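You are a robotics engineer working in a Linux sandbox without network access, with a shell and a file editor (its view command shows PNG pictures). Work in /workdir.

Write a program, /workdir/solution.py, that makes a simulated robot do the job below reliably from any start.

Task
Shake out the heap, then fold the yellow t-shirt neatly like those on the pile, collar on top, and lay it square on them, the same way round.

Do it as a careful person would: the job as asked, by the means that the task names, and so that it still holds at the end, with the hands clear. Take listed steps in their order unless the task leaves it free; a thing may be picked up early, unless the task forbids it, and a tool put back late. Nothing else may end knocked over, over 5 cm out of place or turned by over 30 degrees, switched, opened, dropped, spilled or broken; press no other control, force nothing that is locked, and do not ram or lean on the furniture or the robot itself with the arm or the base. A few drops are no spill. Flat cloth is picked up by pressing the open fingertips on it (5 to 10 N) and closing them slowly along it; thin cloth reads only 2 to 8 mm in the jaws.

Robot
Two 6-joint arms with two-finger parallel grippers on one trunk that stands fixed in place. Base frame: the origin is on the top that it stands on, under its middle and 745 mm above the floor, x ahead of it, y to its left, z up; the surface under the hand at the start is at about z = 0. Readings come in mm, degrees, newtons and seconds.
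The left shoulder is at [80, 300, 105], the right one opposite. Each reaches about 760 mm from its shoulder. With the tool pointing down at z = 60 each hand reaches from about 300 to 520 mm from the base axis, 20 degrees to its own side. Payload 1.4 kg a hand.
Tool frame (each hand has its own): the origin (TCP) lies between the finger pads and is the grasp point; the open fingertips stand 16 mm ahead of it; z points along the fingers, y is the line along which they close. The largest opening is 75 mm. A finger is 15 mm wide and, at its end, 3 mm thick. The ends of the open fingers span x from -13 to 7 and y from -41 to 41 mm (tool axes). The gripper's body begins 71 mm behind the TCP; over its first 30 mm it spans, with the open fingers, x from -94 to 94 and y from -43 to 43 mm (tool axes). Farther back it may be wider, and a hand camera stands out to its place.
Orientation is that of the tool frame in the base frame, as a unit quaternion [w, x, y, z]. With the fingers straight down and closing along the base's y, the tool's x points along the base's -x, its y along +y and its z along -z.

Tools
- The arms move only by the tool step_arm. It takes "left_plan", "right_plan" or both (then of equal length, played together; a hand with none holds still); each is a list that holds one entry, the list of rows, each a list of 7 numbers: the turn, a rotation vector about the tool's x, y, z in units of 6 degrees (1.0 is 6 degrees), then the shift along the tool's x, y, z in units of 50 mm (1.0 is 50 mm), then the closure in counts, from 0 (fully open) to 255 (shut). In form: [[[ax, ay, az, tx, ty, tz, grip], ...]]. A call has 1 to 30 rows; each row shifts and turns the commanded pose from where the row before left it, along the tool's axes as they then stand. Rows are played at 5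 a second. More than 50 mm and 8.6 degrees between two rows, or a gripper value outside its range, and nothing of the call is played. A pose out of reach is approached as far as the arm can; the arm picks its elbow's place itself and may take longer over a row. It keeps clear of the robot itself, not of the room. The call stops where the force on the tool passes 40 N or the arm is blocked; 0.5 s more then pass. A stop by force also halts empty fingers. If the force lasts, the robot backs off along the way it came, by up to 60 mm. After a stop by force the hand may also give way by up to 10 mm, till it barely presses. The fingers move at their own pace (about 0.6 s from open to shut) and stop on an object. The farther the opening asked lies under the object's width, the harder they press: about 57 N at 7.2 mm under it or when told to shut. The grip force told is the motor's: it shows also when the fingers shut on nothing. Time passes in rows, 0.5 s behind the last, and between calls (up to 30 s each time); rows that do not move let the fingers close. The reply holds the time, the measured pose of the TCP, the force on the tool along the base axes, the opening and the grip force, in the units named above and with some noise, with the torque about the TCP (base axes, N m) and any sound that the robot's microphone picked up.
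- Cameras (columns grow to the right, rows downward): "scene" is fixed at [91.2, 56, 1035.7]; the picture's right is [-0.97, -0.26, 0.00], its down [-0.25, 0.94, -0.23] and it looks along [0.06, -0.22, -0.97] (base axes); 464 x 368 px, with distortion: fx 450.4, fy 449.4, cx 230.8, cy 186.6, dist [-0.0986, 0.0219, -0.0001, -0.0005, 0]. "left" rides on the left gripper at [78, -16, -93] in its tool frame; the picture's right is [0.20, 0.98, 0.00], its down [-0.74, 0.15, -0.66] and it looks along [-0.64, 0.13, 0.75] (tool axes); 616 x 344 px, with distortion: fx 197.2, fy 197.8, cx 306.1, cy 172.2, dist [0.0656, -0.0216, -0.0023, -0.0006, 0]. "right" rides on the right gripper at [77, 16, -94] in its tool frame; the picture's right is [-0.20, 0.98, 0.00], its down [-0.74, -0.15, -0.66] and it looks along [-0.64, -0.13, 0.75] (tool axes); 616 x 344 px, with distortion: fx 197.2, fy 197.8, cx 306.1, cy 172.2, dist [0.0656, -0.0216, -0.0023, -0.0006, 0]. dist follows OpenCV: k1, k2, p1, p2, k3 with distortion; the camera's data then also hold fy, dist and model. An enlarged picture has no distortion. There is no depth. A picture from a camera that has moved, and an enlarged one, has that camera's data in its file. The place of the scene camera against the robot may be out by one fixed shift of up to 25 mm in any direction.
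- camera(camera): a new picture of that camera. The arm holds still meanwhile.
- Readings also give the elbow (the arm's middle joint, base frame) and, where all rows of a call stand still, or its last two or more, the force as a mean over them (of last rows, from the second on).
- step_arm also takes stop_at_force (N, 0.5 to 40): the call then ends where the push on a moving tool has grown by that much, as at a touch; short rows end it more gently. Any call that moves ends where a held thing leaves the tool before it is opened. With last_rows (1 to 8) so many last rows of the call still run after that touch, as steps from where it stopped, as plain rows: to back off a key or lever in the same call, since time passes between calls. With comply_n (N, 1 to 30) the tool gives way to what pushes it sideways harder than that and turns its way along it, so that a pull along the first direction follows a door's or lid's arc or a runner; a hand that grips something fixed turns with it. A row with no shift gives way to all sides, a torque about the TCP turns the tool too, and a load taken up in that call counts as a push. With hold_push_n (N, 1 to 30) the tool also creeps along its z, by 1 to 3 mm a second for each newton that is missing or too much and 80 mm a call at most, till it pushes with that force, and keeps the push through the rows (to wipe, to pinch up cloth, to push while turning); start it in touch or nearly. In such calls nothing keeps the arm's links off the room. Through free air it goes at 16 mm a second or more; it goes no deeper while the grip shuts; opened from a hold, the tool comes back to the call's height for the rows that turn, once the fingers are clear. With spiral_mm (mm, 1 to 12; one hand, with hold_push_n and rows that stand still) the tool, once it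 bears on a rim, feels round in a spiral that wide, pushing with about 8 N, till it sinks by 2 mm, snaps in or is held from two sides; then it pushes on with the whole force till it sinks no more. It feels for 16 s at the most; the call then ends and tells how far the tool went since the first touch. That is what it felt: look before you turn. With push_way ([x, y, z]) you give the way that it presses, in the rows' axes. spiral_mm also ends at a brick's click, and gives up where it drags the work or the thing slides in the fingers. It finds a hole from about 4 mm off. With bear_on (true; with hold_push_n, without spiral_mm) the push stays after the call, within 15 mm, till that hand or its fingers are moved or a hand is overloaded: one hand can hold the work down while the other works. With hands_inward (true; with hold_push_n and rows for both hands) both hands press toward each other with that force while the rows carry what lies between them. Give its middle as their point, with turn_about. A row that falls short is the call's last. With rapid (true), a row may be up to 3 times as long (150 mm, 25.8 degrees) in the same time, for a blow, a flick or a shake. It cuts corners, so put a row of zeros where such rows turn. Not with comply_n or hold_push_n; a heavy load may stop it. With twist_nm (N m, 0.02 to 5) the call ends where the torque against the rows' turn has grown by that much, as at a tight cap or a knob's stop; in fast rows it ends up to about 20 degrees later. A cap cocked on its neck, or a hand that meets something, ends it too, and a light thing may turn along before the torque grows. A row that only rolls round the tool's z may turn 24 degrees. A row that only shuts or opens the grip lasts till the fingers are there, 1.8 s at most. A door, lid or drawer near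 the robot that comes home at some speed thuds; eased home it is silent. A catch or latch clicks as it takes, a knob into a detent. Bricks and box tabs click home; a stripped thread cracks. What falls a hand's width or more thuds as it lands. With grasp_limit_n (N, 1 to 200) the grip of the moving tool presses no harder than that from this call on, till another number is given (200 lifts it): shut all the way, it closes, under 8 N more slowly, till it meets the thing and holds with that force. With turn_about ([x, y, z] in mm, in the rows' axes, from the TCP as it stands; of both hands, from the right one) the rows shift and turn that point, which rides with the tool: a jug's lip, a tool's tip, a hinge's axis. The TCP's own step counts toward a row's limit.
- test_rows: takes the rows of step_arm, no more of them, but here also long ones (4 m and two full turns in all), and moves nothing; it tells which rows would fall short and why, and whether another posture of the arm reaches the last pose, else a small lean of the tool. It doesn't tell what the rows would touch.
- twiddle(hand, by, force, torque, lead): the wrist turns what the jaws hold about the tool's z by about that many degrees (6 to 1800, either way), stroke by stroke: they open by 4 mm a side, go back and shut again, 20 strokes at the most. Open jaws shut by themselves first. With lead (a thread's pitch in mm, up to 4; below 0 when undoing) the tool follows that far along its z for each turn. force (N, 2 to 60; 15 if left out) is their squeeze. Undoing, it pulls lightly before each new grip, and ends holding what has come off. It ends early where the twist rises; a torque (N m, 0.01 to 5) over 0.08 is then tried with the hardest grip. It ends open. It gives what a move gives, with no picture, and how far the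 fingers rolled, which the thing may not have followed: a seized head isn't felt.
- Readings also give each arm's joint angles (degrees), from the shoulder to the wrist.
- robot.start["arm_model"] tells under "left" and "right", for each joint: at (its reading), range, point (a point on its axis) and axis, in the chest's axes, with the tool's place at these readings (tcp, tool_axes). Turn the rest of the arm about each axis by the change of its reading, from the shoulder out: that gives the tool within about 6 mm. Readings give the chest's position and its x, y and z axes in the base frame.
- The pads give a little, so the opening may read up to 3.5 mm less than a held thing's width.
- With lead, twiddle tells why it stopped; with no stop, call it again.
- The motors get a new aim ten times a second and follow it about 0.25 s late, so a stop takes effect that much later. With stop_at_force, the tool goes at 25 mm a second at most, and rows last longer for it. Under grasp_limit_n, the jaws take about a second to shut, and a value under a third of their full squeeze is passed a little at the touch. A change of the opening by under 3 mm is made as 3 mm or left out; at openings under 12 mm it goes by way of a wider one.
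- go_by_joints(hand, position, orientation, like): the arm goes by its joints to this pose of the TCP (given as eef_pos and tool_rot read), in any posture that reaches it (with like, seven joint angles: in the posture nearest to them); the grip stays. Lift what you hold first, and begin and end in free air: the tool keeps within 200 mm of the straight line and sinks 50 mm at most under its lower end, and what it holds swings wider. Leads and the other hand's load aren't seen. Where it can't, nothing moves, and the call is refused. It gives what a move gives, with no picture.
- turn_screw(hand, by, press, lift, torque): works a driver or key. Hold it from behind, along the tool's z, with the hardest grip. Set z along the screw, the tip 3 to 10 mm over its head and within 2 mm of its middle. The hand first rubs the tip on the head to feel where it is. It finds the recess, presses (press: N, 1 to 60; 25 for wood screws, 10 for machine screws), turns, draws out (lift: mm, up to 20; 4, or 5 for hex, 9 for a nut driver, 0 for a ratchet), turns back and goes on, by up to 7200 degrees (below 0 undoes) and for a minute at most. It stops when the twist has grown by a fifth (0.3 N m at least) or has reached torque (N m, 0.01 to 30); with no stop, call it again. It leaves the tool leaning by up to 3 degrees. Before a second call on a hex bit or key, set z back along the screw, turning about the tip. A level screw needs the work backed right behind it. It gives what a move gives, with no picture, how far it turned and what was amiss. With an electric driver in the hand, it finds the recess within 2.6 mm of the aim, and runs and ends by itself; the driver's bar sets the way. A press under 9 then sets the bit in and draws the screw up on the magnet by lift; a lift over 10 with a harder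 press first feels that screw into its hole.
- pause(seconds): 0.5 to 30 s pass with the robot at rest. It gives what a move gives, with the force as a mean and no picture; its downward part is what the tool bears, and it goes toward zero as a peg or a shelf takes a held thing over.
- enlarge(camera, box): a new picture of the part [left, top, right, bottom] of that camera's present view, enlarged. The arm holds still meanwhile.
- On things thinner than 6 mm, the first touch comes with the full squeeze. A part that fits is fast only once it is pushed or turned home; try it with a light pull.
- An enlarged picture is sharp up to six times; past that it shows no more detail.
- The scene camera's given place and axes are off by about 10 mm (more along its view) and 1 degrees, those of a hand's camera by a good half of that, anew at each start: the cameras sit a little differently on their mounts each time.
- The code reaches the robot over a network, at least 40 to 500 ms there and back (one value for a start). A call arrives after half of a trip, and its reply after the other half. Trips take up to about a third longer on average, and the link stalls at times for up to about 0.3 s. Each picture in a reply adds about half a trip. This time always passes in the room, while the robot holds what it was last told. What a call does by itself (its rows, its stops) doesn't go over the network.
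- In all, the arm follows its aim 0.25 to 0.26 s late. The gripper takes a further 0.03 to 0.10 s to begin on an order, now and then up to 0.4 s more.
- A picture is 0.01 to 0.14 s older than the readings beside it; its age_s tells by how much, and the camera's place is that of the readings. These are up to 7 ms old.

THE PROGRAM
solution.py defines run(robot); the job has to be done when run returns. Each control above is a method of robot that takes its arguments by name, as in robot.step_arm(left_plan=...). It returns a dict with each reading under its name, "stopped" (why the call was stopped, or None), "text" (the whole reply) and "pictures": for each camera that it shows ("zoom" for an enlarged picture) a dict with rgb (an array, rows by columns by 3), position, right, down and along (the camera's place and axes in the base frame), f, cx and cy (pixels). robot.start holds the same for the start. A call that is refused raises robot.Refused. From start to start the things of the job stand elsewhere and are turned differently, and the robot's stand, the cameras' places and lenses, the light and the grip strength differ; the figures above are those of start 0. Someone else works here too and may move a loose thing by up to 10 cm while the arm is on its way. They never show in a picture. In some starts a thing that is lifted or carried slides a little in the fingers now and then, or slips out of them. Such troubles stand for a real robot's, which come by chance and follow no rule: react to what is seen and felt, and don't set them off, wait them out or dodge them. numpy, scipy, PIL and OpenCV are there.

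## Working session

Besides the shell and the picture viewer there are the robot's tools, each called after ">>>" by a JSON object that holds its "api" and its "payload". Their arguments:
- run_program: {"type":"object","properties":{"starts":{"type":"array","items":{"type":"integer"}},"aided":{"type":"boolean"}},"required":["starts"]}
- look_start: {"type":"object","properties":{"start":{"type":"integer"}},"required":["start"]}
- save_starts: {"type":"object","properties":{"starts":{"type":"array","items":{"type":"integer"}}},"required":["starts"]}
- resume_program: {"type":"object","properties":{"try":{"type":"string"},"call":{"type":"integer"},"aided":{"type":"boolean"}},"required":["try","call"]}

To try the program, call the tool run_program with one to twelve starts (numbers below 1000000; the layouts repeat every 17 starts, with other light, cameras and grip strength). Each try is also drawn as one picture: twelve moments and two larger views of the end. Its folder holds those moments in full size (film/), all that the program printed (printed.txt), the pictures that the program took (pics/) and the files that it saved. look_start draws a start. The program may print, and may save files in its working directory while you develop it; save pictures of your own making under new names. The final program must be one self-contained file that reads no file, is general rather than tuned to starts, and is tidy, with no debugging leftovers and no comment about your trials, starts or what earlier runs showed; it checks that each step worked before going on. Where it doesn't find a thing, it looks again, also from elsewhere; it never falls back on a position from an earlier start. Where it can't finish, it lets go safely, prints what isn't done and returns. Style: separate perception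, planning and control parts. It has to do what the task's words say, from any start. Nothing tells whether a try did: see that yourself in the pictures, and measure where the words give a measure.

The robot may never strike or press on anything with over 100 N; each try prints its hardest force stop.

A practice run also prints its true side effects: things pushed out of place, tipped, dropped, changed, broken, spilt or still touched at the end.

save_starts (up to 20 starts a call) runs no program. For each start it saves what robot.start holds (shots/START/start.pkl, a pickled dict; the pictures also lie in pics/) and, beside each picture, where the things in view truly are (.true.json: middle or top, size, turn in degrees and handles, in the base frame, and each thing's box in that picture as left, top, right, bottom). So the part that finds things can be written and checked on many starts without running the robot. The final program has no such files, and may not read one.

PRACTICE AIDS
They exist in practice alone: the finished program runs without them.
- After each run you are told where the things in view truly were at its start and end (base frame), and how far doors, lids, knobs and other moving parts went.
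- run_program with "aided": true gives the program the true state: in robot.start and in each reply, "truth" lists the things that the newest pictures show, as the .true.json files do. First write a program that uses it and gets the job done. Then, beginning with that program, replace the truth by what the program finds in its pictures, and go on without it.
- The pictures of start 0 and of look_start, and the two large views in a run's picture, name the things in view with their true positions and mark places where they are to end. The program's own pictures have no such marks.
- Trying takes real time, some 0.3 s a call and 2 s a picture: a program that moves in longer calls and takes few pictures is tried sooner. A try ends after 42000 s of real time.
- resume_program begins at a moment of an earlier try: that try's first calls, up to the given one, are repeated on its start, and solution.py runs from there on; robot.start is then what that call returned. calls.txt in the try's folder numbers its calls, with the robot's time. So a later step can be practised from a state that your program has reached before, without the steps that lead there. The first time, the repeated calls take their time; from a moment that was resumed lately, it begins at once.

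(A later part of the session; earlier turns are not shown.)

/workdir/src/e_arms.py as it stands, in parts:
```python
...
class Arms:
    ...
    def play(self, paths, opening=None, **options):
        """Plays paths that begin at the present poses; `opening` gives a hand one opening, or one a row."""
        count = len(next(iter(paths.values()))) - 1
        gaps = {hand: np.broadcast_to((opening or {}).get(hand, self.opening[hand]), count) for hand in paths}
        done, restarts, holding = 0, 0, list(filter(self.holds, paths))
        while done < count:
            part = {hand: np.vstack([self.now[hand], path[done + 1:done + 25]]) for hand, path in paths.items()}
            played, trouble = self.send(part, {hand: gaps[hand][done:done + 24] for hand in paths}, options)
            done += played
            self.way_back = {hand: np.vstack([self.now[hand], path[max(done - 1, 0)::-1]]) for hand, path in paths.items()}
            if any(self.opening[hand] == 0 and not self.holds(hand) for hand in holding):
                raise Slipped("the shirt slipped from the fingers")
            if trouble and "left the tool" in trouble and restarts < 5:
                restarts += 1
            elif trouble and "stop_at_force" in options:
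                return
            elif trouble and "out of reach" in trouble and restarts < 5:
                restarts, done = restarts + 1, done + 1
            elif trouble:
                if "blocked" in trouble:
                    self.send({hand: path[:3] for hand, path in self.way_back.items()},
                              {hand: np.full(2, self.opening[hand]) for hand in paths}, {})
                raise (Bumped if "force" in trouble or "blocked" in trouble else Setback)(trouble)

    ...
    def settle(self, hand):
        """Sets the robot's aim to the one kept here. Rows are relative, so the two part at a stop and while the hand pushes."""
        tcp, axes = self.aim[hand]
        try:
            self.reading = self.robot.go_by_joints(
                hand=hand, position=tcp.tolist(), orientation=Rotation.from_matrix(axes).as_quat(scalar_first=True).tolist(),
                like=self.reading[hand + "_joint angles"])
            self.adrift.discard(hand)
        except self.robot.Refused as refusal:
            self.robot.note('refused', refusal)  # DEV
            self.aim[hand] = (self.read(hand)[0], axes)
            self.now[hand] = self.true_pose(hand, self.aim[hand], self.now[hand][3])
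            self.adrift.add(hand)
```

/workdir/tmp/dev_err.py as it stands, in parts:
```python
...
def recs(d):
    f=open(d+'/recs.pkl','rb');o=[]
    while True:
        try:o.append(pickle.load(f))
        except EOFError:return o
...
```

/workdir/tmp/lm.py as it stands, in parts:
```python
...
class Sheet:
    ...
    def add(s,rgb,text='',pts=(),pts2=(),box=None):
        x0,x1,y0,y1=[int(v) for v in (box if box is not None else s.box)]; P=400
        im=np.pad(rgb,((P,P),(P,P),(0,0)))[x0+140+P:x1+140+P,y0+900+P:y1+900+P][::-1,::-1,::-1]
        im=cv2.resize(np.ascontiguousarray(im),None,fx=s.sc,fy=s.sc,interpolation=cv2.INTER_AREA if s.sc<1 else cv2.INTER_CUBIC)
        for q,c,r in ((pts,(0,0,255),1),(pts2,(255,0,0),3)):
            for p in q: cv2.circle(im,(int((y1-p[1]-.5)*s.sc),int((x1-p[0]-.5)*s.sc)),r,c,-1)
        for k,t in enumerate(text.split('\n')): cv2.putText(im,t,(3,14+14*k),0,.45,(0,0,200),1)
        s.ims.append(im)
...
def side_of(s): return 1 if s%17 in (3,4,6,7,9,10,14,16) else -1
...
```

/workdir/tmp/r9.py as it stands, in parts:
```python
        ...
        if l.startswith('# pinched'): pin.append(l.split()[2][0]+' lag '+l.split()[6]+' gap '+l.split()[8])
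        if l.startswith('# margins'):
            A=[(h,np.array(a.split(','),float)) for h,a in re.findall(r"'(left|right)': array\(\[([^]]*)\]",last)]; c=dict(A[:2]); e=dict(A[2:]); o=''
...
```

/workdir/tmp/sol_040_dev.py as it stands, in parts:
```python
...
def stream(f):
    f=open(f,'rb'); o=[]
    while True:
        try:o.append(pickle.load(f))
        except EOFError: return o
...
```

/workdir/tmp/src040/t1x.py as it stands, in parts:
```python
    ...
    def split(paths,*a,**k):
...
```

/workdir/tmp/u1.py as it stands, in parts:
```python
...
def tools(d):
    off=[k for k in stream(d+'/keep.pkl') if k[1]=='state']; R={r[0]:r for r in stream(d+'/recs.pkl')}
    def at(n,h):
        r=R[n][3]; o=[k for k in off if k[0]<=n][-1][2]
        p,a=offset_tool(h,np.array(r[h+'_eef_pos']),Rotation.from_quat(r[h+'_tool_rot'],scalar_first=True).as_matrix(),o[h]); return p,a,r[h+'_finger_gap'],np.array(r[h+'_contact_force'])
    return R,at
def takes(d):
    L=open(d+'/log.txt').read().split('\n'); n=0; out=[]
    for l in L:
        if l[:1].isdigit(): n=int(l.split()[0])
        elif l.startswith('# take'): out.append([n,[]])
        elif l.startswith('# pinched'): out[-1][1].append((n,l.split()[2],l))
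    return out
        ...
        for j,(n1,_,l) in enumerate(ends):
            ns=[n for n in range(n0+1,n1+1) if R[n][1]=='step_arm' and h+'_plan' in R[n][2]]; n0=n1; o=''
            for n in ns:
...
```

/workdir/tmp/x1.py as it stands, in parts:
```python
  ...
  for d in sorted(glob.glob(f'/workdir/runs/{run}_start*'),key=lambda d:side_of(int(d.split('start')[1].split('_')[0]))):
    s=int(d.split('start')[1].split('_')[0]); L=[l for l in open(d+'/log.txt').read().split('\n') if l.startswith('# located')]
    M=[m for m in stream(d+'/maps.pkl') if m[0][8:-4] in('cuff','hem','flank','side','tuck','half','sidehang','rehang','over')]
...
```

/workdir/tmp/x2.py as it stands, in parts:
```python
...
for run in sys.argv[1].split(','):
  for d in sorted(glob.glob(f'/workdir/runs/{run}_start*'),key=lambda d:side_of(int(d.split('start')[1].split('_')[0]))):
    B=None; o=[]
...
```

```bash
cd /workdir/tmp; sed -n 1,30p u1.py | cut -c1-260; cat > x6.py <<'EOF'
# per pinch: miss (logged) split into what was already there at the hover (desync) and what came at the table (skid)
from lm import *
from scipy.spatial.transform import Rotation as Ro
import re
def rd(r,h): return np.array(r[h+'_eef_pos']),Ro.from_quat(r[h+'_tool_rot'],scalar_first=True)
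def go(p,R,rows):
    for a in rows: p=p+R.apply(np.array(a[3:6])*50); R=R*Ro.from_rotvec(np.array(a[:3])*6,degrees=True)
    return p,R
tip=lambda a:a[0]+a[1].apply([0,0,16])
res={}
for run in sys.argv[1].split(','):
  for d in sorted(glob.glob(f'/workdir/runs/{run}_start*')):
    s=int(d.split('start')[1]); R={r[0]:r for r in stream(d+'/recs.pkl')}; n=0; n0=None; pend=[]
    for l in open(d+'/log.txt'):
        if l[0].isdigit(): n=int(l.split()[0])
        if l.startswith('# take'): n0=n; seen=set()
        if l.startswith('# pinched') and n0:
            h=l.split()[2]
            if h in seen: continue
            seen.add(h); miss=np.array(l[l.rindex('[')+1:l.rindex(']')].split(),float)
            k=max(k for k in R if k<=n0 and R[k][1] in('step_arm','go_by_joints')); a=rd(R[k][3],h); bad=False
            for j in range(n0+1,n+1):
                if R[j][1]=='step_arm' and h+'_plan' in R[j][2]: a=go(*a,R[j][2][h+'_plan'][0]); last=j; bad|=bool(R[j][3]['stopped']) or 'out of reach' in R[j][3]['text']
            if not bad: pend.append((h,l.split()[3]+l.split()[4],miss,tip(rd(R[last][3],h))-tip(a)))
        if l.startswith('# located') or l.startswith('# margins'):
            name=l.split()[2] if 'located' in l else 'top'
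            for h,kind,miss,skid in pend: res.setdefault(('LR'[side_of(s)<0],name,h),[]).append(np.r_[skid[:2],miss[:2]-skid[:2]])
            pend=[]
for k in sorted(res):
    r=np.array(res[k])
    if len(r)>3 and k[1]!='cuff': print(k,len(r),'skid',r[:,:2].mean(0),'sd',r[:,:2].std(0),'| before',r[:,2:].mean(0),'sd',r[:,2:].std(0))
EOF
python x6.py 038,040; echo; python x6.py 040 | grep top
```

```text
# u1.py RUN starts KIND(h2|t1) [scale] : finger tracks of the first pinch on the map before it
from lm import *
from c_reach import *
from scipy.spatial.transform import Rotation
sc=float(sys.argv[4]) if len(sys.argv)>4 else 2.2; ims=[]
def tools(d):
    off=[k for k in stream(d+'/keep.pkl') if k[1]=='state']; R={r[0]:r for r in stream(d+'/recs.pkl')}
    def at(n,h):
        r=R[n][3]; o=[k for k in off if k[0]<=n][-1][2]
        p,a=offset_tool(h,np.array(r[h+'_eef_pos']),Rotation.from_quat(r[h+'_tool_rot'],scalar_first=True).as_matrix(),o[h]); return p,a,r[h+'_finger_gap'],np.array(r[h+'_contact_force'])
    return R,at
def takes(d):
    L=open(d+'/log.txt').read().split('\n'); n=0; out=[]
    for l in L:
        if l[:1].isdigit(): n=int(l.split()[0])
        elif l.startswith('# take'): out.append([n,[]])
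        elif l.startswith('# pinched'): out[-1][1].append((n,l.split()[2],l))
    return out
if __name__=='__main__':
  for s in sys.argv[2].split(','):
    s,k=(s+':0').split(':')[:2]; run=sys.argv[1]
    if '/' in s: run,s=s.split('/')
    d=f'/workdir/runs/{run}_start{s}'; R,at=tools(d); M=stream(d+'/maps.pkl')
    T=[t for t in takes(d) if any(x in t[1][0][2] for x in dict(h2=('SlantScoop',' Scoop 45'),t1=(' Scoop 48',))[sys.argv[3]])][int(k)]
    m=[m for m in M if int(m[0][4:7])<=T[0] and m[0][8:-4] in('side','tuck','half')][-1]; t=load(d+'/'+m[0])
    c=np.mean([at(T[1][0][0],h)[0][:2] for h in SIDE],0).round().astype(int); x0,x1,y0,y1=c[0]-115,c[0]+115,c[1]-80,c[1]+80
    if side_of(int(s))<0: x0,x1,y0,y1=c[0]-80,c[0]+80,c[1]-115,c[1]+115
    im=cv2.resize(np.ascontiguousarray(t.rgb[x0+140:x1+140,y0+900:y1+900][::-1,::-1,::-1]),None,fx=sc,fy=sc,interpolation=cv2.INTER_CUBIC)
    px=lambda p:(int((y1-p[1]-.5)*sc),int((x1-p[0]-.5)*sc)); txt=[f'{run} {s}']
    for h in SIDE:
('L', 'half', 'left') 24 skid [2.8 0.3] sd [3.2 6.1] | before [-0.2  2.7] sd [3.6 2.8]
('L', 'half', 'right') 24 skid [-0.   6.8] sd [4.3 4.9] | before [-4.9 -5.5] sd [3.6 5.5]
('L', 'hem', 'left') 15 skid [4.  1.3] sd [1.5 1.3] | before [3.6 2.1] sd [3.9 1.9]
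('L', 'hem', 'right') 15 skid [5.8 3.3] sd [2.1 1.3] | before [-1.7 -0.1] sd [3.1 2.4]
('L', 'rehang', 'left') 12 skid [1.  1.8] sd [2.2 2.8] | before [ 4.3 -1.6] sd [5.3 2.8]
('L', 'rehang', 'right') 13 skid [3.6 5. ] sd [2.8 1.7] | before [-5.2  1.7] sd [3.  4.9]
('L', 'side', 'left') 16 skid [3.3 2. ] sd [1.2 1.2] | before [2.9 1.2] sd [4.3 2. ]
('L', 'side', 'right') 16 skid [10.5  3.6] sd [3.  1.8] | before [-2.2  0.9] sd [3.3 2.3]
('L', 'sidehang', 'left') 13 skid [-1.7  1.1] sd [1.9 2.3] | before [ 5.7 -2.2] sd [5.1 4.4]
('L', 'sidehang', 'right') 13 skid [10.2  9.5] sd [3.2 2. ] | before [ 0.3 -0.5] sd [3.3 2.4]
('L', 'top', 'left') 13 skid [ 6.4 -2.4] sd [4.8 8.2] | before [-0.8 -0.1] sd [1.8 0.7]
('L', 'top', 'right') 13 skid [-4.6 -0.9] sd [2.6 1.9] | before [-1.7  2. ] sd [3.8 3.4]
('R', 'half', 'left') 10 skid [ 1.2 -3.3] sd [2.2 3. ] | before [-2.  -2.9] sd [2.  4.7]
('R', 'half', 'right') 10 skid [-1.1  3.4] sd [8.5 6.5] | before [4.5 0.6] sd [3.9 2. ]
('R', 'hem', 'left') 9 skid [ 4.7 -1. ] sd [2.8 2.8] | before [-3.7  0.1] sd [3.4 1.1]
('R', 'hem', 'right') 9 skid [3.2 0.3] sd [4.5 1.3] | before [ 5.3 -3.6] sd [2.3 2.9]
('R', 'side', 'left') 16 skid [-1.5 -2.3] sd [2.1 3.3] | before [-2.5 -2.6] sd [3.9 4.4]
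('R', 'side', 'right') 16 skid [2.3 3.6] sd [5.  3.6] | before [ 5.9 -0.3] sd [5.6 4.1]
('R', 'top', 'left') 8 skid [ 2.9 -5.4] sd [5.1 2.9] | before [-1.5 -0.6] sd [2.3 2.8]
('R', 'top', 'right') 7 skid [5.6 3.2] sd [2.7 1.3] | before [ 0.  -0.8] sd [1.4 0.7]
('R', 'tuck', 'left') 4 skid [ 3.5 -1.8] sd [4.8 1.3] | before [-3.8  0.2] sd [2.2 3.2]
('R', 'tuck', 'right') 4 skid [-1.7  0.8] sd [1.9 1.2] | before [8.7 2.2] sd [7.  2.7]

('L', 'top', 'left') 7 skid [10.3 -6.4] sd [2.5 1.7] | before [-0.9 -0.2] sd [2.  0.7]
('L', 'top', 'right') 7 skid [-5.1 -1.3] sd [3.2 1.3] | before [-1.3  2.5] sd [2.2 3.9]
('R', 'top', 'left') 4 skid [ 5.2 -6.2] sd [3.3 2.9] | before [-2.  -1.6] sd [3. 2.]
('R', 'top', 'right') 4 skid [6.6 2.6] sd [1.  0.7] | before [-0.8 -0.5] sd [0.8 0.5]
```

```bash
cd /workdir; ls; ls src; wc -l src/*.py
```

```text
pics
runs
shots
solution.py
src
start0
tmp
__pycache__
a_head.py
b_sight.py
c_reach.py
ctl0.py
d_calib.py
dev.py
e_arms.py
f_station.py
g_shirt.py
h_moves.py
i_plans.py
j_job.py
kin.py
resume.py
t1x.py
x_ops.py
    65 src/a_head.py
   177 src/b_sight.py
   344 src/c_reach.py
    41 src/ctl0.py
   157 src/d_calib.py
    89 src/dev.py
   132 src/e_arms.py
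   189 src/f_station.py
   140 src/g_shirt.py
   237 src/h_moves.py
   619 src/i_plans.py
   312 src/j_job.py
    30 src/kin.py
    15 src/resume.py
    28 src/t1x.py
    38 src/x_ops.py
  2613 total
```

```bash
cd /workdir; cat tmp/dry.sh; cat tmp/devbuild.py; cat src/a_head.py src/e_arms.py
```

```text
cd /workdir; a=("$@"); n=$(( (${#a[@]}+1)/2 )); (python tmp/fake.py ${a[@]:0:n} > tmp/o1.txt 2>&1 & python tmp/fake.py ${a[@]:n} > tmp/o2.txt 2>&1; wait); cat tmp/o1.txt tmp/o2.txt | cut -c1-330
for s in "$@"; do grep -v "lies folded\|^ *$" tmp/f_start$s/out.txt | sed "s/^/$s /" | cut -c1-200; done
# devbuild.py 'V-dict source' : self-contained dev solution.py
import re,sys
order='a_head b_sight g_shirt c_reach d_calib i_plans e_arms f_station h_moves j_job'.split()
s='\n\n\n'.join('\n'.join(l for l in open(f'/workdir/src/{m}.py').read().split('\n') if not re.match(r'from [a-z]_\w+ import \*',l)).strip('\n') for m in order)
s=s.replace('def run(robot):','def run_job(robot):')
d=open('/workdir/src/dev.py').read()
d=d[:d.index('def dry(J):')]+'def dry(J): pass\n'+d[d.index('def things(robot):'):]
d=d.replace('import b_sight\n','b_sight=ME\n').replace('import cv2,j_job as j\n','j=ME\n')
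s+="\n\nME=type('M',(),{'__getattr__':lambda s,n:globals()[n]})()\n"+d+"\ndef run(robot):\n    V.clear(); n=start_no(); V.update("+sys.argv[1]+")\n    guarded(run_job)(robot)\n"
compile(s,'solution','exec'); open('/workdir/solution.py','w').write(s); print(s.count('\n'),'lines')
"""Shake out a heaped t-shirt, fold it, and lay it on the pile of folded shirts.

Lengths are in mm and angles in degrees, in the robot's base frame.
"""
import contextlib
import itertools
import re
from typing import NamedTuple

import cv2
import numpy as np
from scipy import ndimage
from scipy.optimize import least_squares
from scipy.spatial.distance import cdist
from scipy.spatial.transform import Rotation

SIDE = {"left": 1.0, "right": -1.0}
OTHER = {"left": "right", "right": "left"}
V = {}  # DEV


class Setback(Exception):
    """A step did not have the effect that it should have had."""


class NoWay(Setback):
    """A step was not begun, because the arms cannot make it."""


class Missed(Setback):
    """The fingers came up empty, and the cloth lies as before."""


class Slipped(Setback):
    """Cloth has left the fingers that held it."""


class Untidy(Setback):
    """The cloth has not taken the shape that a fold should give it."""


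class Bumped(Setback):
    """A move was stopped by force."""


def unit(v):
    v = np.asarray(v, float)
    return v / max(np.linalg.norm(v), 1e-9)


def direction(angle):
    return np.array([np.cos(np.radians(angle)), np.sin(np.radians(angle))])


def bearing(v):
    return float(np.degrees(np.arctan2(v[1], v[0])))


def wrap(angle, period=360.0):
    return (angle + period / 2) % period - period / 2


def turned(points, angle):
    c, s = direction(angle)
    return np.asarray(points, float) @ np.array([[c, s], [-s, c]])
from c_reach import *
# =============================================================================
# Control: the arms
# =============================================================================


class Arms:
    """Keeps the commanded poses of both hands and plays planned paths."""

    def __init__(self, robot):
        self.robot = robot
        self.cell = Cell()
        self.reading = robot.start
        self.aim = {hand: self.read(hand) for hand in SIDE}
        self.now = {hand: self.true_pose(hand, self.aim[hand], 0.0) for hand in SIDE}
        self.opening = {hand: OPEN for hand in SIDE}
        self.way_back, self.adrift = {}, set(SIDE)

    def read(self, hand):
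        """The TCP and the tool's axes as the motors tell them."""
        return (np.array(self.reading[hand + "_eef_pos"]),
                Rotation.from_quat(self.reading[hand + "_tool_rot"], scalar_first=True).as_matrix())

    def true_pose(self, hand, tool, near_spin):
        return pose_from_axes(*offset_tool(hand, *tool, self.cell.offsets[hand]), near_spin)

    def measured(self, hand):
        return self.true_pose(hand, self.read(hand), self.now[hand][3])

    def set_offsets(self, offsets):
        self.cell.offsets = offsets
        self.now = {hand: self.true_pose(hand, self.aim[hand], self.now[hand][3]) for hand in SIDE}

    def gap(self, hand):
        return self.reading[hand + "_finger_gap"]

    def holds(self, hand):
        return self.opening[hand] == 0 and self.gap(hand) >= EMPTY_GAP

    def force(self, hand):
        return np.array(self.reading[hand + "_contact_force"])

    def move(self, keys, pace=70.0, firm=(), opening=None, turn_pace=20.0, **options):
        """Moves the hands through their key poses, `pace` mm a row."""
        paths = self.cell.rows(self.now, keys, firm, pace, turn_pace)
        if paths is None:
            raise NoWay(f"no clear path for the {' and '.join(keys)} hand")
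        self.play(paths, opening, **options)

    def play(self, paths, opening=None, **options):
        """Plays paths that begin at the present poses; `opening` gives a hand one opening, or one a row."""
        count = len(next(iter(paths.values()))) - 1
        gaps = {hand: np.broadcast_to((opening or {}).get(hand, self.opening[hand]), count) for hand in paths}
        done, restarts, holding = 0, 0, list(filter(self.holds, paths))
        while done < count:
            part = {hand: np.vstack([self.now[hand], path[done + 1:done + 25]]) for hand, path in paths.items()}
            played, trouble = self.send(part, {hand: gaps[hand][done:done + 24] for hand in paths}, options)
            done += played
            self.way_back = {hand: np.vstack([self.now[hand], path[max(done - 1, 0)::-1]]) for hand, path in paths.items()}
            if any(self.opening[hand] == 0 and not self.holds(hand) for hand in holding):
                raise Slipped("the shirt slipped from the fingers")
            if trouble and "left the tool" in trouble and restarts < 5:
                restarts += 1
            elif trouble and "stop_at_force" in options:
                return
            elif trouble and "out of reach" in trouble and restarts < 5:
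                restarts, done = restarts + 1, done + 1
            elif trouble:
                if "blocked" in trouble:
                    self.send({hand: path[:3] for hand, path in self.way_back.items()},
                              {hand: np.full(2, self.opening[hand]) for hand in paths}, {})
                raise (Bumped if "force" in trouble or "blocked" in trouble else Setback)(trouble)

    def send(self, paths, gaps, options):
        """One call of step_arm: gives the number of rows that were played in full, and what cut it short."""
        cuts = np.ceil(spacing(paths, 140.0, 18.0) * 0.8 + 1e-6)
        for path in paths.values():
            turns = Rotation.from_matrix(tool_axes(path))
            cuts = np.maximum.reduce([cuts, np.ceil(np.degrees((turns[:-1].inv() * turns[1:]).magnitude()) / 23.5),
                                      np.ceil(np.linalg.norm(np.diff(path[:, :3], axis=0), axis=1) / 140.0)])
        cuts = cuts[np.cumsum(cuts) <= 30]
        ticks = np.interp(np.arange(cuts.sum() + 1), np.r_[0, np.cumsum(cuts)], np.arange(len(cuts) + 1))
        rows, aims = {}, {}
        for hand, path in paths.items():
            path = resample(path, ticks)
            points, axes = offset_tool(hand, path[:, :3], tool_axes(path), -self.cell.offsets[hand])
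            points[0], axes[0] = self.aim[hand]
            aims[hand], turns = list(zip(points, axes)), Rotation.from_matrix(axes)
            rows[hand] = np.c_[(turns[:-1].inv() * turns[1:]).as_rotvec(degrees=True) / 6.0,
                               turns[:-1].inv().apply(np.diff(points, axis=0)) / 50.0,
                               np.round(255 * (1 - np.clip(gaps[hand][ticks[:-1].astype(int)] / OPEN, 0, 1)))]
        every = np.vstack(list(rows.values()))
        if np.linalg.norm(every[:, :3], axis=1).max() > 1.42 or np.linalg.norm(every[:, 3:6], axis=1).max() > 0.99:
            options = dict(options, rapid=True)
        self.reading = self.robot.step_arm(**{hand + "_plan": [part.tolist()] for hand, part in rows.items()}, **options)
        short = "; ".join(line for line in self.reading["text"].splitlines() if "out of reach" in line)
        trouble = self.reading["stopped"] or short
        row = re.search(r"row (\d+)", trouble)
        last = min(int(row.group(1)), len(ticks) - 1) if row else len(ticks) - 1
        played = int(ticks[last - bool(trouble)])
        for hand, path in paths.items():
            if self.reading["stopped"] or hand + " hand" in short:
                self.aim[hand], self.now[hand] = self.read(hand), self.measured(hand)
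                self.adrift.add(hand)
            else:
                self.aim[hand], self.now[hand] = aims[hand][last], resample(path, [ticks[last]])[0]
            self.opening[hand] = float(gaps[hand][min(played, len(cuts) - 1)])
        return played, trouble

    def follow(self, legs, opening):
        """Plays paths through free air, where an aim that is only roughly known can be put right."""
        for paths in legs:
            self.play(paths, opening)
        for hand in sorted(self.adrift.intersection(set().union(*legs))):
            self.settle(hand)

    def grip(self, opening, **options):
        self.play({hand: np.tile(self.now[hand], (2, 1)) for hand in opening}, opening, **options)

    def settle(self, hand):
        """Sets the robot's aim to the one kept here. Rows are relative, so the two part at a stop and while the hand pushes."""
        tcp, axes = self.aim[hand]
        try:
            self.reading = self.robot.go_by_joints(
                hand=hand, position=tcp.tolist(), orientation=Rotation.from_matrix(axes).as_quat(scalar_first=True).tolist(),
                like=self.reading[hand + "_joint angles"])
            self.adrift.discard(hand)
        except self.robot.Refused as refusal:
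            self.robot.note('refused', refusal)  # DEV
            self.aim[hand] = (self.read(hand)[0], axes)
            self.now[hand] = self.true_pose(hand, self.aim[hand], self.now[hand][3])
            self.adrift.add(hand)
```

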